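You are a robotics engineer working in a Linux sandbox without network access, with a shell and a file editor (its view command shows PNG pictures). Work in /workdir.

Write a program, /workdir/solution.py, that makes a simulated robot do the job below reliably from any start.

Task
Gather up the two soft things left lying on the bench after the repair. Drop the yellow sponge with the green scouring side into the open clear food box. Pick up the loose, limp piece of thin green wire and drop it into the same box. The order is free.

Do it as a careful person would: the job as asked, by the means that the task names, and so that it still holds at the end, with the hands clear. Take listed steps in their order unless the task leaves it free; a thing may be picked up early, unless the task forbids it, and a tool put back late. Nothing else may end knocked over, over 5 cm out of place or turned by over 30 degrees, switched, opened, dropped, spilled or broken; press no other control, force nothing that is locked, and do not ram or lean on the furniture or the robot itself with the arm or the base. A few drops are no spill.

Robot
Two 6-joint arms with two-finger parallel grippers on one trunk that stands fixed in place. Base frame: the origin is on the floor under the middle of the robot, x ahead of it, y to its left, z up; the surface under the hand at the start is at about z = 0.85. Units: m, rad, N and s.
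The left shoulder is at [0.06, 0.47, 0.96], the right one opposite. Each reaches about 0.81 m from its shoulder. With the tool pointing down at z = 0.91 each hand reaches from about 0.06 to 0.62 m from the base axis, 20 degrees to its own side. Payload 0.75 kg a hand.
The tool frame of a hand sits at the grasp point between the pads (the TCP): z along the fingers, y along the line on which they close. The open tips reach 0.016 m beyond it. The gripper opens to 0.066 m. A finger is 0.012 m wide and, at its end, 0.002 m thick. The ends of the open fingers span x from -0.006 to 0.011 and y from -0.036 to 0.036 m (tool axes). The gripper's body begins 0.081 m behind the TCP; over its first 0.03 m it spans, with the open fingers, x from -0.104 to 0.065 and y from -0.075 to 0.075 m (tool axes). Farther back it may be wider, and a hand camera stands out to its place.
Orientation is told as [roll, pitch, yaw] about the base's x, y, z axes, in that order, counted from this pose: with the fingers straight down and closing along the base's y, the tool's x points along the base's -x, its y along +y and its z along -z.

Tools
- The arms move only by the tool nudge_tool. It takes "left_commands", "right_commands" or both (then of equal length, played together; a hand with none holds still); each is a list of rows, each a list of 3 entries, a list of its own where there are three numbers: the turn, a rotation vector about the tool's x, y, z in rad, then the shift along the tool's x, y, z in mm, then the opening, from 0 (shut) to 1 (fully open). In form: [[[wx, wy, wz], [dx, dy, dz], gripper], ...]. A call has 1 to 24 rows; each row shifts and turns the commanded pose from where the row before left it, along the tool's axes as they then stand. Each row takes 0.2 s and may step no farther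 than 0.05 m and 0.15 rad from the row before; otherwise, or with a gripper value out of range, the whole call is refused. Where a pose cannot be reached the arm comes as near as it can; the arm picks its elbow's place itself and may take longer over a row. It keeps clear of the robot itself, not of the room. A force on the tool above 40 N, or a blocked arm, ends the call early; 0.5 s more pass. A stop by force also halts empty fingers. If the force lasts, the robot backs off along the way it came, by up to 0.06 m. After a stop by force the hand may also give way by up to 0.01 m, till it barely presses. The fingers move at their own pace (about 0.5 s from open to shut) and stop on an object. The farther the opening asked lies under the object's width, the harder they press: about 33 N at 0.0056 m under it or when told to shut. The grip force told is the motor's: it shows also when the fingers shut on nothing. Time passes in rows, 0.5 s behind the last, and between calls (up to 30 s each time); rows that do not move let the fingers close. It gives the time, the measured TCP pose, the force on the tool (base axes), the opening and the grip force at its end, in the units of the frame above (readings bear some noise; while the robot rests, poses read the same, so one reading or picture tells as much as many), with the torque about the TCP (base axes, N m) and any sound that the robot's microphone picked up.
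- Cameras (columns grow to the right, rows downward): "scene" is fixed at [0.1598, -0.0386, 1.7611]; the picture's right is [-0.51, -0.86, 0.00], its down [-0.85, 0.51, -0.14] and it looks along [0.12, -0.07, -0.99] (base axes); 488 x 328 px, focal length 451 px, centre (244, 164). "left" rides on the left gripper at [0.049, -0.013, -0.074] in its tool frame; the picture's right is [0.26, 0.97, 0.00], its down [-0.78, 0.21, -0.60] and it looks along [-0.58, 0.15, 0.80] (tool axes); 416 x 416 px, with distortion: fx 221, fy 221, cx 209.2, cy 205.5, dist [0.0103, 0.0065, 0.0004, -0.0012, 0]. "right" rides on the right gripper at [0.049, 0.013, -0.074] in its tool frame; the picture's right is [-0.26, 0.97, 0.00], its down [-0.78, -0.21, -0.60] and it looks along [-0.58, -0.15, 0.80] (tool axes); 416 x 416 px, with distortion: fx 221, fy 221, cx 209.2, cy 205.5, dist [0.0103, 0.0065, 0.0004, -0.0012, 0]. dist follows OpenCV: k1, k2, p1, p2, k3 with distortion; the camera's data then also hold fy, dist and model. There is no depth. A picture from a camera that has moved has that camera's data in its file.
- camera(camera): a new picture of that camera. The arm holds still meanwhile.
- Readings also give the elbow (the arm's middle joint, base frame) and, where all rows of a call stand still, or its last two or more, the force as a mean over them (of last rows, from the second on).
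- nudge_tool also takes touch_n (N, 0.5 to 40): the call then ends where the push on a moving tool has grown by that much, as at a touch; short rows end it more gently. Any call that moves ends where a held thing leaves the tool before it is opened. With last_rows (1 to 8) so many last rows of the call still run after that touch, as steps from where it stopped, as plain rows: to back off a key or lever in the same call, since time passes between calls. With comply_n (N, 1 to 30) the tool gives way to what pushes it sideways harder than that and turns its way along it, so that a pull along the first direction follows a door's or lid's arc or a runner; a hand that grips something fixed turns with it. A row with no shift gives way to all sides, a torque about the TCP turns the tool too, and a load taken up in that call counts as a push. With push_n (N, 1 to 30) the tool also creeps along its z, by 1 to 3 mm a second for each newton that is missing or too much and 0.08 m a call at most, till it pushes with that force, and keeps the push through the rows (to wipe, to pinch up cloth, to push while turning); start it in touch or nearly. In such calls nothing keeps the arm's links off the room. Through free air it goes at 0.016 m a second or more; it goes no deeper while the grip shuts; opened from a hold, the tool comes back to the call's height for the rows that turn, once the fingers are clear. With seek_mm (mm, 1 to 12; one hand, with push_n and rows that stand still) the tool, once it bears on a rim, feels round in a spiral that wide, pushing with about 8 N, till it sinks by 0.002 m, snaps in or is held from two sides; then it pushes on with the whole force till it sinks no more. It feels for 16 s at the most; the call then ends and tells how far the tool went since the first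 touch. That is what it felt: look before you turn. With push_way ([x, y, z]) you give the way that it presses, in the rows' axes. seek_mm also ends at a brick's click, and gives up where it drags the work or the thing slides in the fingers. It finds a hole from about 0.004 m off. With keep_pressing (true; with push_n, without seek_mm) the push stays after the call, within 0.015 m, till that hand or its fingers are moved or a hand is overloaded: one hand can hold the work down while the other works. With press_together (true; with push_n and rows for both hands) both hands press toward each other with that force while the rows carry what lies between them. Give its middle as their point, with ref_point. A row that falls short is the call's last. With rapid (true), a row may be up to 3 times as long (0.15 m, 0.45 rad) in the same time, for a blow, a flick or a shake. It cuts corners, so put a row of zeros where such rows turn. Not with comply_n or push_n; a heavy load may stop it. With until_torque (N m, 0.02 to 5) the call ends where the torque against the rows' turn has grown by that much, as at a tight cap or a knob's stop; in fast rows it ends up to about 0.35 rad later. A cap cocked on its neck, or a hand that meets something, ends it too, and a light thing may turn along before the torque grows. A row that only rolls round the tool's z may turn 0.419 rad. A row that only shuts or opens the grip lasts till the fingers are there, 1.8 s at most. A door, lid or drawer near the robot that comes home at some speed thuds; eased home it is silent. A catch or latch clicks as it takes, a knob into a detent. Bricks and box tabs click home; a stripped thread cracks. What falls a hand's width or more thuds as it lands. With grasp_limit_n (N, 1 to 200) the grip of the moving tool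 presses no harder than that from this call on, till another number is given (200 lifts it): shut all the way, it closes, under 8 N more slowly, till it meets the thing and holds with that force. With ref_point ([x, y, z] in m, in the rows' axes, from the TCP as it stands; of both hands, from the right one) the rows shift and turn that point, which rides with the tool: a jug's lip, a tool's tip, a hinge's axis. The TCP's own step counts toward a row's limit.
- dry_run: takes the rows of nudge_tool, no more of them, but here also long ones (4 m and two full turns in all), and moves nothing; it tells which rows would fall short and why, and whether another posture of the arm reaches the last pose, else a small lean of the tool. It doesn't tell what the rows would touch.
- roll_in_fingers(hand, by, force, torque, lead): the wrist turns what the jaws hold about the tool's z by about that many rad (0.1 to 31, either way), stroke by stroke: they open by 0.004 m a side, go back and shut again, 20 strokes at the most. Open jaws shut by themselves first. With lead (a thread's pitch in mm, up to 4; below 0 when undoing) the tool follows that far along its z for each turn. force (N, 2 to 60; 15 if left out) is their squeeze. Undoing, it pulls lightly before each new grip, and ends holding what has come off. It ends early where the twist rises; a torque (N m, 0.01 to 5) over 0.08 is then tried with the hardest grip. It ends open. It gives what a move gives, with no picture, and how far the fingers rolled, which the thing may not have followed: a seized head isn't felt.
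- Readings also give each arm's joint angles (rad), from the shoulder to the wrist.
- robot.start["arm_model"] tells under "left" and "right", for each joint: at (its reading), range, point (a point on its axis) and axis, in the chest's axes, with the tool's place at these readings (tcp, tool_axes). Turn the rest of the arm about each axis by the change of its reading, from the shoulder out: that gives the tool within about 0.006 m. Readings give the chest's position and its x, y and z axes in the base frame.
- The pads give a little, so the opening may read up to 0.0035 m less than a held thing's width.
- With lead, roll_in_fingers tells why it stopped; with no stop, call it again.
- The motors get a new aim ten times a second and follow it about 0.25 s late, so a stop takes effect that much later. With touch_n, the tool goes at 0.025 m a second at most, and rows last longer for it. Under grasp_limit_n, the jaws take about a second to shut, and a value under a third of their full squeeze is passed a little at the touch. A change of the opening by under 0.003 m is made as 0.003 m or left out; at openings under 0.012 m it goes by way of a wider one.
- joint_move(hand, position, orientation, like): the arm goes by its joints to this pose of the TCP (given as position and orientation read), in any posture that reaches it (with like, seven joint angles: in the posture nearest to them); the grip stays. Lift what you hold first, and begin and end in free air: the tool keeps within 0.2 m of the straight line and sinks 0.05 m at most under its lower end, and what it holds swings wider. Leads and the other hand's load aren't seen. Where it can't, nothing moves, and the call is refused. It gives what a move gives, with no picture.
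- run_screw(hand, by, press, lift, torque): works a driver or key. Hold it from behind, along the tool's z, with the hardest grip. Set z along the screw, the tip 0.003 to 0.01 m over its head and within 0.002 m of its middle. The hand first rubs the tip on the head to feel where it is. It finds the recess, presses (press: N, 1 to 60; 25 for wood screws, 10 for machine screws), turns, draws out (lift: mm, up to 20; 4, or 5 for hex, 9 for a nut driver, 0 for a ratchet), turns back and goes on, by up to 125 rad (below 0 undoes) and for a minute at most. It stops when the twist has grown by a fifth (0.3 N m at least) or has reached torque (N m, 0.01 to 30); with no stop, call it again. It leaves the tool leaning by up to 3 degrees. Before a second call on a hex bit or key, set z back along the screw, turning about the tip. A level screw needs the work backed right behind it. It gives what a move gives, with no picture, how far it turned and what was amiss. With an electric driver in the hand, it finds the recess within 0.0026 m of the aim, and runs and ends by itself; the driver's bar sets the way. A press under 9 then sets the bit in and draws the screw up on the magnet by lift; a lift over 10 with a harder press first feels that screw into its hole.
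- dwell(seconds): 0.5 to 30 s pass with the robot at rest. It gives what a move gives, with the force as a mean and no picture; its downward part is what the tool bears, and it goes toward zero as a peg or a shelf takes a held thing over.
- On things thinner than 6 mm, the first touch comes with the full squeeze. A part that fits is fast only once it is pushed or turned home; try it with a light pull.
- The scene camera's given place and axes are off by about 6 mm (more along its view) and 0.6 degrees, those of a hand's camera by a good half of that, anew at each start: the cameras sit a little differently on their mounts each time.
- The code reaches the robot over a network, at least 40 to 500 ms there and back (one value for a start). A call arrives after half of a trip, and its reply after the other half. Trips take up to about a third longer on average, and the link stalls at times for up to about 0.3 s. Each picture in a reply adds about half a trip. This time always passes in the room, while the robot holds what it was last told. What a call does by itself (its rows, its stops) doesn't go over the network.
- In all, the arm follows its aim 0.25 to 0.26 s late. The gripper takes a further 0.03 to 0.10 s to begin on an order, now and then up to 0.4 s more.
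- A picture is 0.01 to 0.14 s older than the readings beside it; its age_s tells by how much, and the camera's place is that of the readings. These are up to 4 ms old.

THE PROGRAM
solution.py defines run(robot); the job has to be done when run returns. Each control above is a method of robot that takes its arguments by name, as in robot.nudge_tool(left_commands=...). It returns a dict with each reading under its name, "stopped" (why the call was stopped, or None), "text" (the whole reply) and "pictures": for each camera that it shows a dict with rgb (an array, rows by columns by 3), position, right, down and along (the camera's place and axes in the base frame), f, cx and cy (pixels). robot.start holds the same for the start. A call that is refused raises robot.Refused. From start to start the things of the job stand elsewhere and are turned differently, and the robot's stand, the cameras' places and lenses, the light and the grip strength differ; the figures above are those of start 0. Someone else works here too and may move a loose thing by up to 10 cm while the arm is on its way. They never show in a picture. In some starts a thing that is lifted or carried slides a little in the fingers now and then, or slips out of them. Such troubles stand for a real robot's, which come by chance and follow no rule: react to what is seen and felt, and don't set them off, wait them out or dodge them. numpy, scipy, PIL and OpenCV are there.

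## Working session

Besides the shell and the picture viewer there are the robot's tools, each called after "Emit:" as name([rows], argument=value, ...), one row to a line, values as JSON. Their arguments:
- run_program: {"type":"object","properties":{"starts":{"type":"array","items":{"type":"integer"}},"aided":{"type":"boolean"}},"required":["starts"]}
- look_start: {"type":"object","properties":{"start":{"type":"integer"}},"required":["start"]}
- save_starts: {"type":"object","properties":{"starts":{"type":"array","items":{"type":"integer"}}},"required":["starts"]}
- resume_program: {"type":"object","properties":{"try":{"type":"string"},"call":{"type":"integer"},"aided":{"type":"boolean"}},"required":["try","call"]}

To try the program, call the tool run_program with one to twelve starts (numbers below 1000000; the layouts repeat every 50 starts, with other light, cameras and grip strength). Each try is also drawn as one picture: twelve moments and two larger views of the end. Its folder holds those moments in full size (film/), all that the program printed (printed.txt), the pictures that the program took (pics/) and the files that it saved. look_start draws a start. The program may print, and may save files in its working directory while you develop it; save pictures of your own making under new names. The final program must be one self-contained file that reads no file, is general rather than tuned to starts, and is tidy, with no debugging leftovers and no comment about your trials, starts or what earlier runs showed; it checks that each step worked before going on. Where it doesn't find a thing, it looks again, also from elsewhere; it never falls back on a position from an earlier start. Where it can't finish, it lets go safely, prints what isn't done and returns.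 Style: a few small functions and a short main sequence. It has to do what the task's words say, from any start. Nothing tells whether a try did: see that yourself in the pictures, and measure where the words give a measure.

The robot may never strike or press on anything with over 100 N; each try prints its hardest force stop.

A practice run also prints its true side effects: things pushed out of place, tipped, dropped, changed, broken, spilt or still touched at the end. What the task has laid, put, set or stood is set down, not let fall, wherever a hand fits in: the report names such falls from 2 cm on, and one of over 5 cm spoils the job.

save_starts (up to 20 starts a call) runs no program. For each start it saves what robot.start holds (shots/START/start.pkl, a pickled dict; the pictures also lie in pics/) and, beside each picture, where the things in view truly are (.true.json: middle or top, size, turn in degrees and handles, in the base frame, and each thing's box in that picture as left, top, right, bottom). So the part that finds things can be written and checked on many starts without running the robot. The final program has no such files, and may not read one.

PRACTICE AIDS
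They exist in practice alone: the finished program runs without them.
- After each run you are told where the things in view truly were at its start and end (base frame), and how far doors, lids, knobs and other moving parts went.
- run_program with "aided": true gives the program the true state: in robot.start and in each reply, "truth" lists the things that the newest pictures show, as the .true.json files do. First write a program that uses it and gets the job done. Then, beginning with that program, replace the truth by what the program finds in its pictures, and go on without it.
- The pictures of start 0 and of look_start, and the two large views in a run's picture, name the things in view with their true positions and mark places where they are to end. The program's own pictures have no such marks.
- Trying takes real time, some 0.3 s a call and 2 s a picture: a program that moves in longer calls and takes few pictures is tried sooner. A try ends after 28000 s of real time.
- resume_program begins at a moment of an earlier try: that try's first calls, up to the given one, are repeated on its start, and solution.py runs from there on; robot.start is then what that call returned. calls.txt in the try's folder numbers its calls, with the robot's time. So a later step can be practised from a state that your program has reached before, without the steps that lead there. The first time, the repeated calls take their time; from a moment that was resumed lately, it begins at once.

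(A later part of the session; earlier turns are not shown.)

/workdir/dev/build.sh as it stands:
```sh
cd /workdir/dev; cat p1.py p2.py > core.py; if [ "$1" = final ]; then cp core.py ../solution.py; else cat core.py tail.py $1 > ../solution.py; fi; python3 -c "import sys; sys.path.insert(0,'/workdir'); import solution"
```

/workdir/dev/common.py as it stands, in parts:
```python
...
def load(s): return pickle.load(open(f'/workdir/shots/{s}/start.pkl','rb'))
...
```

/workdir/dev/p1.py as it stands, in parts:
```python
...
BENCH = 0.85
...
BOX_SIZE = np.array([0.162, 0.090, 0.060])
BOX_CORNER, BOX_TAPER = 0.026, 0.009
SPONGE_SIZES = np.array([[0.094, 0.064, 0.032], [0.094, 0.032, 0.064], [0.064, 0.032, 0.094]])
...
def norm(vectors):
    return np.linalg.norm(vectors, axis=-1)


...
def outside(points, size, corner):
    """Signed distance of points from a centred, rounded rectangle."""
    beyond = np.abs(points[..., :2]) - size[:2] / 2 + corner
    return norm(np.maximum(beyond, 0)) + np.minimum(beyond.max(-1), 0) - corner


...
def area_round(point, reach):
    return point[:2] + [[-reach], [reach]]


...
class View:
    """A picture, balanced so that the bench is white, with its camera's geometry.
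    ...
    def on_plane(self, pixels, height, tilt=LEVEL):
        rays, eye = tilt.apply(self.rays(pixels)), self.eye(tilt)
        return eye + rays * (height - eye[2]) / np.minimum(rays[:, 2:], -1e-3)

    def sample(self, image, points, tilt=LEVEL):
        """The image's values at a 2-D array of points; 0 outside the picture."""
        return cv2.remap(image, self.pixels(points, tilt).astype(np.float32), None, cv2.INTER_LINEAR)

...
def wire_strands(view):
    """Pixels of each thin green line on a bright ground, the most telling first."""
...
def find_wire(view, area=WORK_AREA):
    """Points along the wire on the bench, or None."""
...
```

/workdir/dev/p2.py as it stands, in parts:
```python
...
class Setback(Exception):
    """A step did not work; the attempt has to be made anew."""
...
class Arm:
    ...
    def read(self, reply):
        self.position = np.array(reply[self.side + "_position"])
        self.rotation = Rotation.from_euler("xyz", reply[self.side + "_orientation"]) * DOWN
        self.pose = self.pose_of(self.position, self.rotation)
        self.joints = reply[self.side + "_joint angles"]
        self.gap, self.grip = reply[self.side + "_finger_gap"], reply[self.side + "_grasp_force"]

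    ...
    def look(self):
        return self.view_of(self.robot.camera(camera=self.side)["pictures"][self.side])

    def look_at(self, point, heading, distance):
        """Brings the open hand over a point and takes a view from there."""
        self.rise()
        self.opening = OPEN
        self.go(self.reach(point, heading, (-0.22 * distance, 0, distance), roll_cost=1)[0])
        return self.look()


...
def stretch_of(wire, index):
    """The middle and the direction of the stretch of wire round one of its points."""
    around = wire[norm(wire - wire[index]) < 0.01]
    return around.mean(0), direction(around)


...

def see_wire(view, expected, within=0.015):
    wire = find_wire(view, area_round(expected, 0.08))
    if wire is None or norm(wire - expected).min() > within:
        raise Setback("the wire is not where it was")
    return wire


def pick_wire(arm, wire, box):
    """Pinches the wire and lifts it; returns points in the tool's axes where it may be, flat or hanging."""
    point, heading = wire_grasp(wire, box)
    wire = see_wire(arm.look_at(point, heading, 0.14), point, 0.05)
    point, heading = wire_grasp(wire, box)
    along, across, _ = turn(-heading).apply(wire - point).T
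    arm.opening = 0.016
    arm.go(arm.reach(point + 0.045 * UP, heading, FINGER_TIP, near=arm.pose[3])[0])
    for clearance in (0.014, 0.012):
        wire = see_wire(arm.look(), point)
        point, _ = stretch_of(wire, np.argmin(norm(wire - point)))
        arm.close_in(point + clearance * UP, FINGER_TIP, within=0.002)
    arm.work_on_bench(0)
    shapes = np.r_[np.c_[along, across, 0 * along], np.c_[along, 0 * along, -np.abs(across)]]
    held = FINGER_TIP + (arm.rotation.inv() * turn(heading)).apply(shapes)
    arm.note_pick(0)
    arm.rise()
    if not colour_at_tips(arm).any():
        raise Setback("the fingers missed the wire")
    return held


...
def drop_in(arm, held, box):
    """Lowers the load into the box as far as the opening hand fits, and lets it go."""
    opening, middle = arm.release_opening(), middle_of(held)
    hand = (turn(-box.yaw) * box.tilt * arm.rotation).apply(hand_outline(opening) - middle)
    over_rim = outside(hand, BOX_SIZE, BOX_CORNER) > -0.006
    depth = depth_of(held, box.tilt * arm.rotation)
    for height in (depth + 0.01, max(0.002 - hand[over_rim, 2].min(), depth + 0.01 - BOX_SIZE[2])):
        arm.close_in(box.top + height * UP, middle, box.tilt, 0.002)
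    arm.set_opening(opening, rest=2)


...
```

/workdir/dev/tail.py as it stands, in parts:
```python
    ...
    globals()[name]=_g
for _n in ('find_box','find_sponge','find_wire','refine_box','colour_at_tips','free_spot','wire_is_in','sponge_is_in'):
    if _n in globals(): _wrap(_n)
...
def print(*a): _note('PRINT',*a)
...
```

```bash
cd /workdir; for r in 032_start4 032_start25 033_start57; do echo == $r; sed -n '/work_on_bench<pick_wire/,/find_sponge/p' runs/$r/notes.txt | cut -c1-130 | head -n 52; done
```

```text
== 032_start4
14 t18.9 r work_on_bench<pick_wire [512.6 -55.3 869.7] [  1 -15  43] Fz 6.1 gap 0.0161 0.4  
15 t20.9 r set_opening<work_on_bench [515.5 -56.4 869.6] [  1 -16  43] Fz 10.6 gap 0.0 20.4  
      TRUE green wire (0.514, -0.067, 0.852) 0.854
16 t23.1 r rise<pick_wire [514.7 -52.4 964.7] [  0 -20  42] Fz -7.9 gap 0.0 18.6  
      TRUE green wire (0.515, -0.063, 0.947) 0.96
17 PIC 4 right colour_at_tips<pick_wire
      TRUE green wire (0.513, -0.061, 0.949) 0.975
     colour_at_tips [ True  True]
     free_spot [360. -30. 850.]
18 t26.5 r carry<set_down [345.6 -33.2 968.9] [  2   2 115] Fz -7.3 gap 0.0 18.5  
      TRUE green wire (0.354, -0.046, 0.952) 0.965
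19 t28.1 r close_in<set_down [342.9 -35.6 926.2] [  2   2 115] Fz 1.6 gap 0.0 18.4  
      TRUE green wire (0.352, -0.048, 0.91) 0.922
20 t29.0 r close_in<set_down [344.5 -35.6 915.8] [  2   2 115] Fz 1.8 gap 0.0 18.2  
      TRUE green wire (0.354, -0.048, 0.899) 0.912
21 t29.8 r close_in<set_down [344.6 -35.5 909.7] [  1   2 115] Fz 1.5 gap 0.0 18.9  
      TRUE green wire (0.354, -0.048, 0.893) 0.906
22 t30.6 r close_in<set_down [344.5 -35.5 907.3] [  1   2 115] Fz 2.5 gap 0.0 18.5  
      TRUE green wire (0.354, -0.048, 0.891) 0.903
23 t31.4 r close_in<set_down [344.3 -36.2 901.9] [  1   2 115] Fz 1.7 gap 0.0 18.3  
      TRUE green wire (0.354, -0.049, 0.885) 0.898
24 t32.7 r set_opening<set_down [344.6 -36.1 901. ] [  1   2 115] Fz 1.0 gap 0.028 0.1  
      TRUE green wire (0.356, -0.063, 0.851) 0.852
25 t34.3 r rise<empty_hand [346.3 -34.  976.5] [  2   2 115] Fz -6.6 gap 0.028 0.0  
26 PIC 5 right colour_at_tips<load_clings
     colour_at_tips [False False]
27 t37.8 r park<clear_away [ 239.4 -555.4 1103.5] [ 0  0 18] Fz -8.0 gap 0.066 0.1  
28 t38.8 r park<clear_away [ 239.3 -559.3 1100.5] [ 0  0 17] Fz 6.8 gap 0.066 0.1  
29 PIC 6 scene look_from_above
     find_box top[468  56 911] yaw150.5 tilt[-0. -0.] h60 s0.99
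     find_wire n92 mid[364 -66 850] span110
30 t44.3 l look_at<inspect [ 435.7   84.1 1015.5] [ -3  -6 -29] Fz -11.2 gap 0.066 0.0  
31 PIC 7 left look_at<inspect
     find_box top[471  58 914] yaw149.3 tilt[-2.1 -5.7] h60 s0.83
32 t46.9 l look_at<pick_wire [317.5 -37.6 977. ] [-10  -3   9] Fz -6.9 gap 0.066 0.0  
33 PIC 8 left look_at<pick_wire
     find_wire n168 mid[356 -56 850] span109
34 t48.5 l pick_wire<fetch [346.6 -46.1 901.8] [-6 -9  6] Fz -3.6 gap 0.0162 0.1  
35 PIC 9 left pick_wire<fetch
     find_wire n128 mid[343 -53 850] span91
36 t49.5 l close_in<pick_wire [352.9 -52.  892.2] [ -8 -10   6] Fz 5.7 gap 0.0162 0.0  
37 t50.5 l close_in<pick_wire [350.  -49.5 882.2] [ -7 -10   5] Fz 7.4 gap 0.0162 0.0  
38 t51.3 l close_in<pick_wire [350.  -49.4 880.2] [ -7 -10   5] Fz 5.8 gap 0.0162 0.0  
39 PIC 10 left pick_wire<fetch
     find_wire n135 mid[349 -53 850] span95
40 t53.8 l work_on_bench<pick_wire [351.3 -50.5 870.2] [ -7 -10   5] Fz 11.1 gap 0.0172 2.0  
41 t56.6 l set_opening<work_on_bench [351.7 -49.6 869.3] [ -6 -10   5] Fz 10.7 gap 0.0004 24.0  
      TRUE green wire (0.356, -0.062, 0.851) 0.852
42 t59.0 l rise<pick_wire [352.4 -50.4 963.3] [-13  -8   5] Fz -8.7 gap 0.0 21.5  
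      TRUE green wire (0.354, -0.067, 0.938) 0.946
43 PIC 11 left colour_at_tips<pick_wire
     colour_at_tips [ True  True]
== 032_start25
17 t26.8 r work_on_bench<pick_wire [ 560.7 -162.   868. ] [-4 -8 41] Fz 11.1 gap 0.0158 0.1  
18 t30.1 r set_opening<work_on_bench [ 559.6 -160.   867. ] [-4 -8 40] Fz 8.1 gap 0.0 26.2  
      TRUE green wire (0.56, -0.164, 0.855) 0.87
19 t32.7 r rise<pick_wire [ 561.  -161.4  964.9] [  0 -13  40] Fz -8.9 gap 0.0 26.3  
      TRUE green wire (0.564, -0.166, 0.941) 0.948
20 PIC 5 right colour_at_tips<pick_wire
     colour_at_tips [ True  True]
21 t36.9 r carry<deliver [ 503.     8.1 1012.3] [ 18 -35  -5] Fz -6.0 gap 0.0 26.0  
      TRUE green wire (0.509, 0.012, 0.993) 1.019
22 PIC 6 scene look_from_above<deliver
      TRUE green wire (0.51, 0.012, 0.993) 1.019
     refine_box top[507  14 908] yaw1.7 tilt[0. 0.] h60 s0.71
23 t38.6 r close_in<drop_in [ 500.6   18.7 1001.7] [ 21 -35  -6] Fz 7.9 gap 0.0 26.1  
      TRUE green wire (0.507, 0.022, 0.982) 1.008
24 t39.7 r close_in<drop_in [500.7  16.8 992. ] [ 20 -35  -6] Fz 6.0 gap 0.0 26.4  
      TRUE green wire (0.508, 0.019, 0.973) 0.999
25 t40.7 r close_in<drop_in [500.7  15.5 988.5] [ 19 -35  -6] Fz 3.5 gap 0.0 25.8  
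      TRUE green wire (0.508, 0.018, 0.969) 0.995
26 t42.3 r close_in<drop_in [498.9  14.2 944.2] [ 19 -34  -6] Fz 7.0 gap 0.0 26.2  
      TRUE green wire (0.505, 0.018, 0.925) 0.95
27 t43.4 r close_in<drop_in [499.7  15.9 934.9] [ 19 -35  -6] Fz 7.0 gap 0.0 26.3  
      TRUE green wire (0.506, 0.02, 0.916) 0.941
28 t44.4 r close_in<drop_in [500.6  15.2 931.1] [ 20 -35  -6] Fz 4.8 gap 0.0 25.8  
      TRUE green wire (0.507, 0.02, 0.912) 0.938
29 t46.3 r set_opening<drop_in [501.1  15.1 930.9] [ 20 -35  -6] Fz 2.9 gap 0.028 0.0  
      TRUE green wire (0.504, 0.011, 0.913) 0.947
30 t47.9 r rise<empty_hand [500.9  14.7 970.7] [ 17 -34  -4] Fz -7.8 gap 0.028 0.1  
      TRUE green wire (0.502, 0.007, 0.956) 0.987
31 PIC 7 right colour_at_tips<load_clings
      TRUE green wire (0.502, 0.007, 0.956) 0.989
     colour_at_tips [ True False]
32 t50.0 r load_clings<empty_hand [ 546.1   15.7 1018.9] [ 19 -54  -5] Fz -4.6 gap 0.028 0.1  
      TRUE green wire (0.551, 0.011, 1.008) 1.052
33 PIC 8 right colour_at_tips<load_clings
      TRUE green wire (0.551, 0.011, 1.009) 1.052
     colour_at_tips [ True False]
34 t51.9 r load_clings<empty_hand [501.5  15.8 973.8] [ 18 -35  -5] Fz -3.4 gap 0.028 0.1  
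      TRUE green wire (0.503, 0.009, 0.958) 0.99
35 t54.7 r return_to_pick<empty_hand [ 560.4 -161.2  989.2] [  0 -16  40] Fz -9.3 gap 0.028 0.0  
      TRUE green wire (0.571, -0.174, 0.976) 0.986
36 t57.4 r return_to_pick<empty_hand [ 560.4 -164.7  885.3] [-4 -7 41] Fz 0.1 gap 0.028 0.0  
      TRUE green wire (0.57, -0.179, 0.874) 0.89
37 t60.0 r work_on_bench<empty_hand [ 565.  -161.2  868.7] [-4 -7 41] Fz 12.2 gap 0.028 0.1  
      TRUE green wire (0.574, -0.175, 0.858) 0.873
38 t62.1 r set_opening<work_on_bench [ 562.2 -156.2  867. ] [-4 -7 41] Fz 7.4 gap 0.0 30.3  
      TRUE green wire (0.567, -0.167, 0.856) 0.87
39 t64.3 r set_opening<work_on_bench [ 570.  -166.6  868.7] [-5 -8 40] Fz 6.4 gap 0.0275 0.0  
      TRUE green wire (0.586, -0.186, 0.856) 0.865
40 t66.8 r rise<empty_hand [ 564.9 -160.8  964.9] [  1 -14  40] Fz -3.0 gap 0.028 0.1  
      TRUE green wire (0.581, -0.179, 0.948) 0.952
41 PIC 9 right colour_at_tips<load_clings
      TRUE green wire (0.581, -0.178, 0.95) 0.953
== 033_start57
16 t22.6 r work_on_bench<pick_wire [ 567.6 -204.4  866.5] [-1 -4 41] Fz 10.7 gap 0.0158 0.1  
17 t24.8 r set_opening<work_on_bench [ 565.5 -201.7  866.4] [-1 -4 41] Fz 8.5 gap 0.0 28.8  
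      TRUE green wire (0.563, -0.217, 0.851) 0.852
18 t27.2 r rise<pick_wire [ 569.4 -207.1  973. ] [-4 -9 40] Fz -8.1 gap 0.0 28.1  
      TRUE green wire (0.569, -0.223, 0.955) 0.96
19 PIC 5 right colour_at_tips<pick_wire
      TRUE green wire (0.569, -0.223, 0.955) 0.961
     colour_at_tips [ True  True]
20 t30.9 r carry<deliver [ 420.2  -14.9 1012.2] [ -1 -17  68] Fz -7.6 gap 0.0 28.1  
      TRUE green wire (0.429, -0.028, 0.992) 1.005
21 PIC 6 scene look_from_above<deliver
      TRUE green wire (0.429, -0.028, 0.993) 1.006
     refine_box top[442  -3 910] yaw74.5 tilt[ 0. -0.] h60 s0.50
22 t32.2 r close_in<drop_in [422.3 -10.7 991.6] [ -1 -17  68] Fz 5.0 gap 0.0 27.9  
      TRUE green wire (0.431, -0.024, 0.971) 0.985
23 t33.0 r close_in<drop_in [420.5 -11.9 982.1] [ -1 -17  68] Fz 6.9 gap 0.0 28.1  
      TRUE green wire (0.428, -0.025, 0.962) 0.976
24 t34.4 r close_in<drop_in [419.2 -10.4 944.5] [  0 -17  68] Fz 4.7 gap 0.0 28.7  
      TRUE green wire (0.427, -0.023, 0.924) 0.938
25 t35.4 r close_in<drop_in [421.6 -11.5 934.2] [ -1 -17  68] Fz 4.4 gap 0.0 28.6  
      TRUE green wire (0.429, -0.024, 0.915) 0.929
26 t36.2 r close_in<drop_in [420.  -12.7 925.1] [ -1 -17  68] Fz 4.4 gap 0.0 28.8  
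      TRUE green wire (0.428, -0.025, 0.905) 0.919
27 t37.6 r set_opening<drop_in [420.  -13.1 924.7] [ -1 -17  68] Fz -1.3 gap 0.0281 0.0  
      TRUE food box (0.44, -0.019, 0.88) 74.0 0
      TRUE green wire (0.435, -0.024, 0.896) 0.921
28 t39.0 r rise<empty_hand [418.6 -12.5 982.5] [  0 -16  68] Fz -7.8 gap 0.0281 0.2  
      TRUE green wire (0.433, -0.023, 0.953) 0.979
29 PIC 7 right colour_at_tips<load_clings
      TRUE green wire (0.433, -0.022, 0.953) 0.979
     colour_at_tips [ True False]
30 t40.6 r load_clings<empty_hand [ 482.   -11.5 1003.4] [-20 -23  75] Fz 2.9 gap 0.0281 0.1  
      TRUE green wire (0.502, -0.015, 0.978) 1.017
31 PIC 8 right colour_at_tips<load_clings
      TRUE green wire (0.501, -0.013, 0.978) 1.017
     colour_at_tips [ True False]
32 t42.1 r load_clings<empty_hand [422.6 -11.7 992.2] [ -1 -17  68] Fz 0.2 gap 0.0281 0.1  
      TRUE green wire (0.436, -0.019, 0.962) 0.99
33 t44.5 r return_to_pick<empty_hand [ 567.2 -202.6  997.2] [  0 -12  41] Fz -7.5 gap 0.0281 0.0  
      TRUE green wire (0.574, -0.222, 0.969) 0.988
34 t47.2 r return_to_pick<empty_hand [ 564.5 -206.1  887.8] [ 0 -3 41] Fz 0.2 gap 0.0281 0.1  
      TRUE green wire (0.568, -0.23, 0.867) 0.873
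35 t49.7 r work_on_bench<empty_hand [ 566.5 -204.8  866.7] [-1 -4 41] Fz 8.4 gap 0.0281 0.5  
      TRUE green wire (0.57, -0.23, 0.851) 0.852
36 t51.7 r set_opening<work_on_bench [ 564.1 -201.1  866.2] [ 0 -4 41] Fz 9.0 gap 0.0 28.3  
      TRUE green wire (0.563, -0.217, 0.851) 0.853
37 t53.7 r set_opening<work_on_bench [ 569.7 -207.8  866.9] [-1 -4 41] Fz 6.9 gap 0.0277 0.0  
      TRUE green wire (0.572, -0.232, 0.852) 0.852
38 t56.1 r rise<empty_hand [ 567.  -205.   974.8] [-4 -9 41] Fz 0.1 gap 0.0281 0.0  
      TRUE green wire (0.574, -0.219, 0.945) 0.968
39 PIC 9 right colour_at_tips<load_clings
      TRUE green wire (0.574, -0.215, 0.945) 0.968
```

```bash
cd /workdir/dev; python3 - <<'E'
s=open('p2.py').read()
old=s[s.index('def see_wire('):s.index('def pick_wire(')]
new='''def follow_wire(view, point):
    """The middle of the stretch of wire at the point; the point itself if a finger hides the wire there."""
    for pixels in wire_strands(view):
        piece = view.on_plane(pixels, BENCH)
        if norm(piece - point).min() < 0.015:
            return stretch_of(piece, np.argmin(norm(piece - point)))[0]
    if view.sample(view.grey, point[None, None]) > 0.4:
        raise Setback("the wire has been moved")
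    return point


'''
s=s.replace(old,new)
s=s.replace('''    wire = see_wire(arm.look_at(point, heading, 0.14), point, 0.05)
''','''    wire = find_wire(arm.look_at(point, heading, 0.14), area_round(point, 0.08))
    if wire is None or norm(wire - point).min() > 0.05:
        raise Setback("the wire is not where it was")
''')
s=s.replace('''        wire = see_wire(arm.look(), point)
        point, _ = stretch_of(wire, np.argmin(norm(wire - point)))
''','''        point = follow_wire(arm.look(), point)
''')
s=s.replace("outside(hand, BOX_SIZE, BOX_CORNER) > -0.006","outside(hand, BOX_SIZE, BOX_CORNER) > -BOX_FLANGE")
open('p2.py','w').write(s)
s=open('p1.py').read()
s=s.replace("BOX_CORNER, BOX_TAPER = 0.026, 0.009","BOX_CORNER, BOX_TAPER, BOX_FLANGE = 0.026, 0.009, 0.010")
open('p1.py','w').write(s)
s=open('tail.py').read()
s=s.replace("'colour_at_tips',","'colour_at_tips','follow_wire',")
open('tail.py','w').write(s)
E
sh build.sh; cat common.py; cat > f1.py <<'E'
import sys; from common import *
import importlib.util
sp=importlib.util.spec_from_file_location('S','/workdir/solution.py'); S=importlib.util.module_from_spec(sp); sp.loader.exec_module(S)
# compare follow_wire with the earlier way on logged close views
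import re
for d in sorted(glob.glob('/workdir/runs/03[23]_*')):
    log=pickle.load(open(d+'/log.pkl','rb')); out=[]
    for i,e in enumerate(log[:60]):
        if e['who']=='pick_wire<fetch':
            v=S.View(e['pic'],np.array(e['read'][e['cam']+'_position']))
            R=S.Rotation.from_euler('xyz',e['read'][e['cam']+'_orientation'])*S.DOWN
            tip=v.pivot+R.apply(S.FINGER_TIP); p=np.r_[tip[:2],S.BENCH]
            n=[ (len(px), int(1000*S.norm(v.on_plane(px,S.BENCH)-p).min())) for px in S.wire_strands(v)]
            out.append(f"{i}:{n}")
    print(d[14:],*out)
E
python3 f1.py
```

```text
import pickle, json, numpy as np, cv2, os, glob
def load(s): return pickle.load(open(f'/workdir/shots/{s}/start.pkl','rb'))
def truth(s):
    T={}
    for c in ('scene','right','left'):
        for t in json.load(open(f'/workdir/shots/{s}/pics/000_{c}.true.json'))['things']:
            T.setdefault(t['name'],t)
    return T
def save(name,rgb): cv2.imwrite('/workdir/view/'+name, np.ascontiguousarray(rgb[...,::-1]))
def grid(ims,n):
    h=max(i.shape[0] for i in ims); w=max(i.shape[1] for i in ims)
    ims=[np.pad(i,((0,h-i.shape[0]),(0,w-i.shape[1]),(0,0))) for i in ims]
    while len(ims)%n: ims.append(np.zeros_like(ims[0]))
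    return np.vstack([np.hstack(ims[i:i+n]) for i in range(0,len(ims),n)])
def label(im,t):
    im=np.ascontiguousarray(im).copy(); cv2.putText(im,str(t),(4,16),0,0.55,(255,0,255),2); return im
032_start0 3:[(1349, 1)] 4:[(1711, 1)]
032_start17 2:[(1533, 0)] 3:[(2187, 1)] 9:[(1490, 0)] 10:[(1971, 1), (11, 2866)]
032_start25 3:[(1462, 0)] 4:[(1913, 0)] 17:[(1456, 0)] 18:[(1917, 2)]
032_start4 2:[(1684, 4)] 3:[(2258, 0)] 9:[(1389, 5)] 10:[(1751, 2)] 19:[(1814, 2)] 20:[(1993, 0)]
032_start53 3:[(1556, 0)] 4:[(2126, 1)]
032_start9 2:[(1565, 0)] 3:[(1977, 0)] 9:[(1297, 2)] 10:[(1575, 0)]
033_start51 3:[(1077, 0)] 4:[(1488, 0)]
033_start52 3:[(1289, 0)] 4:[(1671, 0)] 10:[(1326, 0)] 11:[(1606, 0)]
033_start55 3:[(1094, 0)] 4:[(1795, 2)]
033_start56 3:[(1412, 0)] 4:[(1789, 0)]
033_start57 3:[(1417, 0)] 4:[(1918, 0)] 15:[(1478, 0)] 16:[(1985, 0)]
033_start58 3:[(1573, 10)] 4:[(2091, 3)]
033_start60 3:[(1261, 1)] 4:[(1638, 0)]
033_start61 3:[(1158, 0)] 4:[(1726, 1)]
033_start62 3:[(927, 2), (45, 27)] 4:[(1750, 0)] 11:[(425, 1)] 15:[(456, 2), (78, 70)] 19:[(435, 0)] 23:[(439, 1)]
033_start63 3:[(1361, 0)] 4:[(2011, 0)]
033_start64 3:[(1281, 0)] 4:[(1640, 0)]
033_start65 3:[(1294, 2)] 4:[(1671, 0)]
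```

Emit:
run_program(starts=[62,50,54,59,66,67,68,69,70,71,72,73], aided=true)

```text
start 62: the program ran to its end; ended at 105 s after 80 calls; force stops 0; side effects: none; picture: runs/034_start62/film.png
truly, at the start (base frame, m): sponge middle [0.448, -0.282, 0.866]; food box middle [0.351, -0.019, 0.88], turned -124.0 degrees; green wire middle [0.463, -0.168, 0.851]
truly, at the end (base frame, m): sponge middle [0.34, -0.023, 0.872]; food box middle [0.346, -0.016, 0.88], turned -129.0 degrees; throttle slider middle [0.537, -0.542, 0.892], slid to -0.0 (shut 0.0, open 0.04); transmitter power switch middle [0.545, -0.588, 0.892], slid to 0.0 (shut 0.0, open 0.012); steering wheel middle [0.557, -0.65, 0.894], turned to 45.0 degrees (shut 0.0, open 90.0); radio transmitter middle [0.596, -0.6, 0.893], turned -90.0 degrees
truly, parts that move: throttle slider slides from 0 (shut) to 40 (open) mm: -0 at the start, -0 to -0 on the way, -0 at the end; transmitter power switch slides from 0 (shut) to 12 (open) mm: 0 at the start, 0 to 0 on the way, 0 at the end; steering wheel turns from 0 (shut) to 90 (open) degrees: 45 at the start, 45 to 45 on the way, 45 at the end; front left wheel turns from 0 (shut) to 360 (open) degrees: -0 at the start, -0 to -0 on the way, -0 at the end; suspension arm turns from 0 (shut) to 7 (open) degrees: -0 at the start, -0 to -0 on the way, -0 at the end; servo lead turns from 0 (shut) to 50 (open) degrees: -0 at the start, -0 to -0 on the way, -0 at the end; servo lead turns from 0 (shut) to 50 (open) degrees: 0 at the start, 0 to 0 on the way, 0 at the end; steering knuckle turns from 0 (shut) to 16 (open) degrees: 0 at the start, 0 to 0 on the way, 0 at the end

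start 50: the program ran to its end; ended at 177 s after 120 calls; force stops 0; side effects: none; picture: runs/034_start50/film.png
truly, at the start (base frame, m): sponge middle [0.412, -0.216, 0.866]; food box middle [0.344, -0.074, 0.88], turned -15.0 degrees; green wire middle [0.513, -0.168, 0.851]; front left wheel middle [0.687, -0.102, 0.88], turned to -0.0 degrees (shut 0.0, open 360.0)
truly, at the end (base frame, m): sponge middle [0.349, -0.075, 0.873]; food box middle [0.344, -0.074, 0.88], turned -15.0 degrees; throttle slider middle [0.587, -0.542, 0.892], slid to -0.0 (shut 0.0, open 0.04); transmitter power switch middle [0.595, -0.588, 0.892], slid to 0.0 (shut 0.0, open 0.012); steering wheel middle [0.607, -0.65, 0.894], turned to 45.0 degrees (shut 0.0, open 90.0)
truly, parts that move: front left wheel turns from 0 (shut) to 360 (open) degrees: -0 at the start, -0 to -0 on the way, -0 at the end; transmitter power switch slides from 0 (shut) to 12 (open) mm: 0 at the start, 0 to 0 on the way, 0 at the end; suspension arm turns from 0 (shut) to 7 (open) degrees: -0 at the start, -0 to -0 on the way, -0 at the end; servo lead turns from 0 (shut) to 50 (open) degrees: -0 at the start, -0 to -0 on the way, -0 at the end; suspension arm turns from 0 (shut) to 7 (open) degrees: -0 at the start, -0 to -0 on the way, -0 at the end; servo lead turns from 0 (shut) to 50 (open) degrees: 0 at the start, 0 to 0 on the way, 0 at the end; servo lead turns from 0 (shut) to 50 (open) degrees: -0 at the start, -0 to -0 on the way, -0 at the end; suspension arm turns from 0 (shut) to 7 (open) degrees: -0 at the start, -0 to -0 on the way, -0 at the end

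start 54: the program ran to its end; ended at 366 s after 215 calls; force stops 0; side effects: none; picture: runs/034_start54/film.png
truly, at the start (base frame, m): sponge middle [0.326, -0.251, 0.866]; food box middle [0.46, 0.059, 0.88], turned 150.0 degrees; green wire middle [0.513, -0.068, 0.851]
truly, at the end (base frame, m): sponge middle [0.468, 0.056, 0.873]; food box middle [0.46, 0.059, 0.88], turned 150.0 degrees; green wire middle [0.448, 0.046, 0.856]; transmitter power switch middle [0.595, -0.488, 0.892], slid to 0.0 (shut 0.0, open 0.012); throttle slider middle [0.587, -0.442, 0.892], slid to -0.0 (shut 0.0, open 0.04); steering wheel middle [0.607, -0.55, 0.894], turned to 45.0 degrees (shut 0.0, open 90.0); marker cone middle [0.605, -0.655, 0.871], turned -90.0 degrees
truly, parts that move: transmitter power switch slides from 0 (shut) to 12 (open) mm: 0 at the start, 0 to 0 on the way, 0 at the end; steering wheel turns from 0 (shut) to 90 (open) degrees: 45 at the start, 45 to 45 on the way, 45 at the end; front left wheel turns from 0 (shut) to 360 (open) degrees: -0 at the start, -0 to -0 on the way, -0 at the end; servo lead turns from 0 (shut) to 50 (open) degrees: -0 at the start, -0 to -0 on the way, -0 at the end; servo lead turns from 0 (shut) to 50 (open) degrees: 0 at the start, 0 to 0 on the way, 0 at the end; suspension arm turns from 0 (shut) to 7 (open) degrees: -0 at the start, -0 to -0 on the way, -0 at the end; suspension arm turns from 0 (shut) to 7 (open) degrees: -0 at the start, -0 to -0 on the way, -0 at the end; rear left wheel turns from 0 (shut) to 360 (open) degrees: -0 at the start, -0 to -0 on the way, -0 at the end

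start 59: the program ran to its end; ended at 309 s after 223 calls; force stops 0; side effects: none; picture: runs/034_start59/film.png
truly, at the start (base frame, m): sponge middle [0.421, -0.337, 0.866]; food box middle [0.381, 0.115, 0.88], turned -81.0 degrees; green wire middle [0.563, -0.118, 0.851]
truly, at the end (base frame, m): sponge middle [0.386, 0.113, 0.873]; food box middle [0.385, 0.115, 0.88], turned -79.0 degrees; green wire middle [0.363, 0.116, 0.856]
truly, parts that move: front left wheel turns from 0 (shut) to 360 (open) degrees: -0 at the start, -0 to -0 on the way, -0 at the end; servo lead turns from 0 (shut) to 50 (open) degrees: -0 at the start, -0 to -0 on the way, -0 at the end; suspension arm turns from 0 (shut) to 7 (open) degrees: -0 at the start, -0 to -0 on the way, -0 at the end; motor fan turns from 0 (shut) to 360 (open) degrees: -0 at the start, -0 to -0 on the way, -0 at the end; rear left wheel turns from 0 (shut) to 360 (open) degrees: -0 at the start, -0 to -0 on the way, -0 at the end; front right wheel turns from 0 (shut) to 360 (open) degrees: 0 at the start, 0 to 0 on the way, 0 at the end; throttle slider slides from 0 (shut) to 40 (open) mm: -0 at the start, -0 to -0 on the way, -0 at the end; suspension arm turns from 0 (shut) to 7 (open) degrees: -0 at the start, -0 to -0 on the way, -0 at the end

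start 66: the program ran to its end; ended at 753 s after 471 calls; force stops 0; side effects: none; picture: runs/034_start66/film.png
truly, at the start (base frame, m): sponge middle [0.562, -0.335, 0.866]; food box middle [0.518, 0.024, 0.88], turned -172.0 degrees; green wire middle [0.563, -0.218, 0.851]
truly, at the end (base frame, m): sponge middle [0.528, 0.028, 0.87]; food box middle [0.52, 0.026, 0.88], turned -173.0 degrees; green wire middle [0.522, 0.03, 0.889]
truly, parts that move: front left wheel turns from 0 (shut) to 360 (open) degrees: -0 at the start, -0 to -0 on the way, -0 at the end; servo lead turns from 0 (shut) to 50 (open) degrees: -0 at the start, -0 to -0 on the way, 0 at the end; suspension arm turns from 0 (shut) to 7 (open) degrees: -0 at the start, -0 to -0 on the way, -0 at the end; suspension arm turns from 0 (shut) to 7 (open) degrees: -0 at the start, -0 to -0 on the way, -0 at the end; steering knuckle turns from 0 (shut) to 16 (open) degrees: 0 at the start, 0 to 0 on the way, 0 at the end; front right wheel turns from 0 (shut) to 360 (open) degrees: 0 at the start, 0 to 0 on the way, 0 at the end; motor fan turns from 0 (shut) to 360 (open) degrees: -0 at the start, -0 to -0 on the way, -0 at the end; rear left wheel turns from 0 (shut) to 360 (open) degrees: -0 at the start, -0 to -0 on the way, -0 at the end

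start 67: the program ran to its end; ended at 169 s after 127 calls; force stops 0; side effects: none; picture: runs/034_start67/film.png
truly, at the start (base frame, m): sponge middle [0.332, -0.184, 0.866]; food box middle [0.391, 0.098, 0.88], turned -14.0 degrees; green wire middle [0.513, -0.118, 0.851]; throttle slider middle [0.587, -0.492, 0.892], slid to -0.0 (shut 0.0, open 0.04); transmitter power switch middle [0.595, -0.538, 0.892], slid to 0.0 (shut 0.0, open 0.012); steering wheel middle [0.607, -0.6, 0.894], turned to 45.0 degrees (shut 0.0, open 90.0); car stand middle [0.69, 0.53, 0.876], turned 0.0 degrees; radio transmitter middle [0.646, -0.55, 0.893], turned -90.0 degrees
truly, at the end (base frame, m): sponge middle [0.384, 0.098, 0.873]; food box middle [0.391, 0.098, 0.88], turned -14.0 degrees; throttle slider middle [0.587, -0.492, 0.892], slid to -0.0 (shut 0.0, open 0.04); transmitter power switch middle [0.595, -0.538, 0.892], slid to 0.0 (shut 0.0, open 0.012); steering wheel middle [0.607, -0.6, 0.894], turned to 45.0 degrees (shut 0.0, open 90.0)
truly, parts that move: throttle slider slides from 0 (shut) to 40 (open) mm: -0 at the start, -0 to -0 on the way, -0 at the end; transmitter power switch slides from 0 (shut) to 12 (open) mm: 0 at the start, 0 to 0 on the way, 0 at the end; steering wheel turns from 0 (shut) to 90 (open) degrees: 45 at the start, 45 to 45 on the way, 45 at the end; front left wheel turns from 0 (shut) to 360 (open) degrees: -0 at the start, -0 to -0 on the way, -0 at the end; suspension arm turns from 0 (shut) to 7 (open) degrees: -0 at the start, -0 to -0 on the way, -0 at the end; suspension arm turns from 0 (shut) to 7 (open) degrees: -0 at the start, -0 to -0 on the way, -0 at the end; motor fan turns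 from 0 (shut) to 360 (open) degrees: -0 at the start, -0 to -0 on the way, -0 at the end; rear left wheel turns from 0 (shut) to 360 (open) degrees: -0 at the start, -0 to -0 on the way, -0 at the end

start 68: the program ran to its end; ended at 105 s after 68 calls; force stops 0; side effects: none; picture: runs/034_start68/film.png
truly, at the start (base frame, m): sponge middle [0.343, -0.278, 0.866]; food box middle [0.303, 0.042, 0.88], turned -152.0 degrees; green wire middle [0.463, -0.168, 0.851]; front left wheel middle [0.637, -0.102, 0.88], turned to -0.0 degrees (shut 0.0, open 360.0); pickup wheel middle [0.693, 0.156, 0.878], turned to -0.0 degrees (shut 0.0, open 360.0); suspension arm middle [0.664, -0.079, 0.874], turned to -0.0 degrees (shut 0.0, open 7.0)
truly, at the end (base frame, m): sponge middle [0.304, 0.041, 0.871]; food box middle [0.303, 0.042, 0.88], turned -152.0 degrees; throttle slider middle [0.537, -0.542, 0.892], slid to -0.0 (shut 0.0, open 0.04); transmitter power switch middle [0.545, -0.588, 0.892], slid to 0.0 (shut 0.0, open 0.012); steering wheel middle [0.557, -0.65, 0.894], turned to 45.0 degrees (shut 0.0, open 90.0); radio transmitter middle [0.596, -0.6, 0.893], turned -90.0 degrees; spare shock absorber middle [0.555, 0.687, 0.856], turned -78.0 degrees; marker cone middle [0.555, -0.755, 0.871], turned -90.0 degrees; marker cone middle [0.515, -0.825, 0.871], turned -67.0 degrees
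truly, parts that move: front left wheel turns from 0 (shut) to 360 (open) degrees: -0 at the start, -0 to -0 on the way, -0 at the end; pickup wheel turns from 0 (shut) to 360 (open) degrees: -0 at the start, -0 to -0 on the way, -0 at the end; suspension arm turns from 0 (shut) to 7 (open) degrees: -0 at the start, -0 to -0 on the way, -0 at the end; servo lead turns from 0 (shut) to 50 (open) degrees: -0 at the start, -0 to -0 on the way, -0 at the end; servo lead turns from 0 (shut) to 50 (open) degrees: 0 at the start, 0 to 0 on the way, 0 at the end; steering knuckle turns from 0 (shut) to 16 (open) degrees: 0 at the start, 0 to 0 on the way, 0 at the end; motor fan turns from 0 (shut) to 360 (open) degrees: -0 at the start, -0 to -0 on the way, -0 at the end; rear left wheel turns from 0 (shut) to 360 (open) degrees: -0 at the start, -0 to -0 on the way, -0 at the end

start 69: the program ran to its end; ended at 164 s after 126 calls; force stops 0; side effects: none; picture: runs/034_start69/film.png
truly, at the start (base frame, m): sponge middle [0.43, -0.369, 0.866]; food box middle [0.432, 0.081, 0.88], turned -24.0 degrees; green wire middle [0.513, -0.168, 0.851]
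truly, at the end (base frame, m): sponge middle [0.433, 0.081, 0.872]; food box middle [0.432, 0.081, 0.88], turned -24.0 degrees; green wire middle [0.425, 0.064, 0.855]; throttle slider middle [0.587, -0.542, 0.892], slid to -0.0 (shut 0.0, open 0.04); transmitter power switch middle [0.595, -0.588, 0.892], slid to 0.0 (shut 0.0, open 0.012); steering wheel middle [0.607, -0.65, 0.894], turned to 45.0 degrees (shut 0.0, open 90.0)
truly, parts that move: front left wheel turns from 0 (shut) to 360 (open) degrees: -0 at the start, -0 to -0 on the way, -0 at the end; servo lead turns from 0 (shut) to 50 (open) degrees: -0 at the start, -0 to -0 on the way, -0 at the end; servo lead turns from 0 (shut) to 50 (open) degrees: 0 at the start, 0 to 0 on the way, 0 at the end; suspension arm turns from 0 (shut) to 7 (open) degrees: -0 at the start, -0 to -0 on the way, -0 at the end; motor fan turns from 0 (shut) to 360 (open) degrees: -0 at the start, -0 to -0 on the way, -0 at the end; front right wheel turns from 0 (shut) to 360 (open) degrees: 0 at the start, 0 to 0 on the way, 0 at the end; rear left wheel turns from 0 (shut) to 360 (open) degrees: -0 at the start, -0 to -0 on the way, -0 at the end; suspension arm turns from 0 (shut) to 7 (open) degrees: -0 at the start, -0 to -0 on the way, -0 at the end

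start 70: the program ran to its end; ended at 154 s after 127 calls; force stops 0; side effects: none; picture: runs/034_start70/film.png
truly, at the start (base frame, m): sponge middle [0.391, -0.209, 0.866]; food box middle [0.366, 0.138, 0.88], turned 129.0 degrees; green wire middle [0.463, -0.118, 0.851]; car stand middle [0.64, 0.53, 0.876], turned 0.0 degrees; used cable tie middle [0.591, 0.642, 0.852], turned 30.0 degrees; front left wheel middle [0.637, -0.052, 0.88], turned to -0.0 degrees (shut 0.0, open 360.0); spare shock absorber middle [0.613, 0.691, 0.856], turned -23.0 degrees; spare shock absorber middle [0.554, 0.738, 0.856], turned -78.0 degrees; pickup wheel middle [0.693, 0.206, 0.878], turned to -0.0 degrees (shut 0.0, open 360.0); suspension arm middle [0.664, -0.028, 0.874], turned to -0.0 degrees (shut 0.0, open 7.0)
truly, at the end (base frame, m): sponge middle [0.365, 0.137, 0.872]; food box middle [0.366, 0.138, 0.88], turned 129.0 degrees; throttle slider middle [0.537, -0.492, 0.892], slid to -0.0 (shut 0.0, open 0.04); transmitter power switch middle [0.545, -0.538, 0.892], slid to 0.0 (shut 0.0, open 0.012); steering wheel middle [0.557, -0.6, 0.894], turned to 45.0 degrees (shut 0.0, open 90.0); radio transmitter middle [0.596, -0.55, 0.893], turned -90.0 degrees; marker cone middle [0.555, -0.705, 0.871], turned -90.0 degrees
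truly, parts that move: front left wheel turns from 0 (shut) to 360 (open) degrees: -0 at the start, -0 to -0 on the way, -0 at the end; pickup wheel turns from 0 (shut) to 360 (open) degrees: -0 at the start, -0 to -0 on the way, -0 at the end; suspension arm turns from 0 (shut) to 7 (open) degrees: -0 at the start, -0 to -0 on the way, -0 at the end; throttle slider slides from 0 (shut) to 40 (open) mm: -0 at the start, -0 to -0 on the way, -0 at the end; servo lead turns from 0 (shut) to 50 (open) degrees: -0 at the start, -0 to -0 on the way, -0 at the end; servo lead turns from 0 (shut) to 50 (open) degrees: 0 at the start, 0 to 0 on the way, 0 at the end; suspension arm turns from 0 (shut) to 7 (open) degrees: -0 at the start, -0 to -0 on the way, -0 at the end; servo lead turns from 0 (shut) to 50 (open) degrees: -0 at the start, -0 to -0 on the way, -0 at the end

start 71: the program ran to its end; ended at 104 s after 73 calls; force stops 0; side effects: none; picture: runs/034_start71/film.png
truly, at the start (base frame, m): sponge middle [0.33, -0.28, 0.866]; food box middle [0.368, 0.002, 0.88], turned 3.0 degrees; green wire middle [0.513, -0.168, 0.851]
truly, at the end (base frame, m): sponge middle [0.377, 0.002, 0.872]; food box middle [0.368, 0.002, 0.88], turned 3.0 degrees; throttle slider middle [0.587, -0.542, 0.892], slid to -0.0 (shut 0.0, open 0.04); transmitter power switch middle [0.595, -0.588, 0.892], slid to 0.0 (shut 0.0, open 0.012); steering wheel middle [0.607, -0.65, 0.894], turned to 45.0 degrees (shut 0.0, open 90.0)
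truly, parts that move: throttle slider slides from 0 (shut) to 40 (open) mm: -0 at the start, -0 to -0 on the way, -0 at the end; front left wheel turns from 0 (shut) to 360 (open) degrees: -0 at the start, -0 to -0 on the way, -0 at the end; suspension arm turns from 0 (shut) to 7 (open) degrees: -0 at the start, -0 to -0 on the way, -0 at the end; servo lead turns from 0 (shut) to 50 (open) degrees: -0 at the start, -0 to -0 on the way, -0 at the end; servo lead turns from 0 (shut) to 50 (open) degrees: 0 at the start, 0 to 0 on the way, 0 at the end; suspension arm turns from 0 (shut) to 7 (open) degrees: -0 at the start, -0 to -0 on the way, -0 at the end; servo lead turns from 0 (shut) to 50 (open) degrees: -0 at the start, -0 to -0 on the way, -0 at the end; steering knuckle turns from 0 (shut) to 16 (open) degrees: 0 at the start, 0 to 0 on the way, 0 at the end

start 72: the program ran to its end; ended at 89 s after 68 calls; force stops 0; side effects: none; picture: runs/034_start72/film.png
truly, at the start (base frame, m): sponge middle [0.378, -0.212, 0.866]; food box middle [0.51, -0.019, 0.88], turned -116.0 degrees; green wire middle [0.563, -0.168, 0.851]
truly, at the end (base frame, m): sponge middle [0.514, -0.011, 0.872]; food box middle [0.509, -0.019, 0.88], turned -116.0 degrees; throttle slider middle [0.637, -0.542, 0.892], slid to -0.0 (shut 0.0, open 0.04)
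truly, parts that move: front left wheel turns from 0 (shut) to 360 (open) degrees: -0 at the start, -0 to -0 on the way, -0 at the end; suspension arm turns from 0 (shut) to 7 (open) degrees: -0 at the start, -0 to -0 on the way, -0 at the end; servo lead turns from 0 (shut) to 50 (open) degrees: -0 at the start, -0 to -0 on the way, -0 at the end; steering knuckle turns from 0 (shut) to 16 (open) degrees: 0 at the start, 0 to 0 on the way, 0 at the end; front right wheel turns from 0 (shut) to 360 (open) degrees: 0 at the start, 0 to 0 on the way, 0 at the end; pickup wheel turns from 0 (shut) to 360 (open) degrees: -0 at the start, -0 to -0 on the way, -0 at the end; motor fan turns from 0 (shut) to 360 (open) degrees: -0 at the start, -0 to -0 on the way, -0 at the end; pickup wheel turns from 0 (shut) to 360 (open) degrees: -0 at the start, -0 to -0 on the way, -0 at the end

start 73: the program ran to its end; ended at 148 s after 113 calls; force stops 0; side effects: none; picture: runs/034_start73/film.png
truly, at the start (base frame, m): sponge middle [0.392, -0.338, 0.866]; food box middle [0.464, -0.025, 0.88], turned -167.0 degrees; green wire middle [0.563, -0.168, 0.851]
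truly, at the end (base frame, m): sponge middle [0.468, -0.025, 0.871]; food box middle [0.464, -0.025, 0.88], turned -167.0 degrees; throttle slider middle [0.637, -0.542, 0.892], slid to -0.0 (shut 0.0, open 0.04)
truly, parts that move: front left wheel turns from 0 (shut) to 360 (open) degrees: -0 at the start, -0 to -0 on the way, -0 at the end; suspension arm turns from 0 (shut) to 7 (open) degrees: -0 at the start, -0 to -0 on the way, -0 at the end; servo lead turns from 0 (shut) to 50 (open) degrees: -0 at the start, -0 to -0 on the way, -0 at the end; servo lead turns from 0 (shut) to 50 (open) degrees: 0 at the start, 0 to 0 on the way, 0 at the end; suspension arm turns from 0 (shut) to 7 (open) degrees: -0 at the start, -0 to -0 on the way, -0 at the end; steering knuckle turns from 0 (shut) to 16 (open) degrees: 0 at the start, 0 to 0 on the way, 0 at the end; front right wheel turns from 0 (shut) to 360 (open) degrees: 0 at the start, 0 to 0 on the way, 0 at the end; pickup wheel turns from 0 (shut) to 360 (open) degrees: -0 at the start, -0 to -0 on the way, -0 at the end
```

```bash
cd /workdir/dev; python3 summ.py 034; grep -h PRINT ../runs/034_start{50,54,59,66}/notes.txt | cut -c1-150 | uniq -c
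```

```text
034_start50 t=176.6 g[-15, -6, 6] s[5, 0, 23] | g back back [54.3] strip back [70.3] strip g g g Win e g Sin
034_start54 t=365.1 g[4, 17, 6] s[-8, -1, 23] | [29.1] the fingers missed the wire back [62.4] relay [365. -30. 850.] back back [92.0] strip back [109.5] strip back [126.6] strip back [143.8] strip back [161.1] strip back [178.5] strip [211.9] relay [365. -30. 850.] g Win e [297.6] relay [365. -30. 850.] e g Sin
034_start59 t=308.8 g[-5, -21, 6] s[2, 1, 23] | [23.6] relay [410. -35. 850.] back back [44.1] strip back [58.5] strip back [73.6] strip back [89.3] strip back [103.8] strip back [119.7] strip back [134.8] strip [164.7] relay [410. -35. 850.] g Win e [233.5] relay [410. -35. 850.] [260.1] the box is not where it was e g g g Sin
034_start62 t=104.4 g[32, -11, 5] s[9, 0, 22] | g g g Win e g g g Sin
034_start66 t=753.3 g[-2, -4, 39] s[-8, -1, 20] | [25.4] relay [405. -70. 850.] back back [48.6] strip back [64.8] strip back [80.2] strip back [96.4] strip back [112.7] strip back [128.7] strip [157.5] relay [405. -70. 850.] back back [180.9] strip back [196.9] strip [227.0] relay [405. -70. 850.] back back [249.4] strip [278.8] relay [405. -70. 850.] [315.4] relay [405. -70. 850.] e [353.4] relay [405. -70. 850.] g Sin [446.3] the fingers missed the wire back g s s s s s s [543.6] the wire is not to be seen s s s s s s [578.9] the wire is not to be seen s s s s s s [613.5] the wire is not to be seen s s s s s s [648.6] the wire is not to be seen s s s s s s [683.4] the wire is not to be seen s s s s s s [718.5] the wire is not to be seen s s s s s s [753.3] the wire is not to be seen [753.3] Not done: the wire was not seen in the box.
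034_start67 t=168.2 g[14, 9, 6] s[-7, -2, 23] | [23.5] relay [335. -35. 850.] g Win e [105.0] relay [335. -35. 850.] e g Sin
034_start68 t=104.0 g[36, -10, 9] s[0, 1, 21] | g Win e g Sin
034_start69 t=164.1 g[1, -18, 5] s[1, 0, 22] | [25.5] relay [345. -20. 850.] g Win e [98.4] relay [345. -20. 850.] e g g g Sin
034_start70 t=153.8 g[-2, 5, 5] s[0, 1, 22] | [23.2] relay [305. 0. 850.] g Win e [97.1] relay [305. 0. 850.] e g Sin
034_start71 t=103.7 g[-4, 16, 5] s[9, 0, 22] | g Win e g g g Sin
034_start72 t=89.2 g[-5, -9, 5] s[-9, 1, 22] | g Win e g Sin
034_start73 t=148.3 g[3, 26, 5] s[-4, 1, 21] | g back back [50.4] strip g Win e g g g Sin
      1 PRINT Starting over: the fingers missed the wire
      1 PRINT Starting over: the box is not where it was
      1 PRINT Starting over: the fingers missed the wire
      7 PRINT Starting over: the wire is not to be seen
      1 PRINT Not done: the wire was not seen in the box.
```

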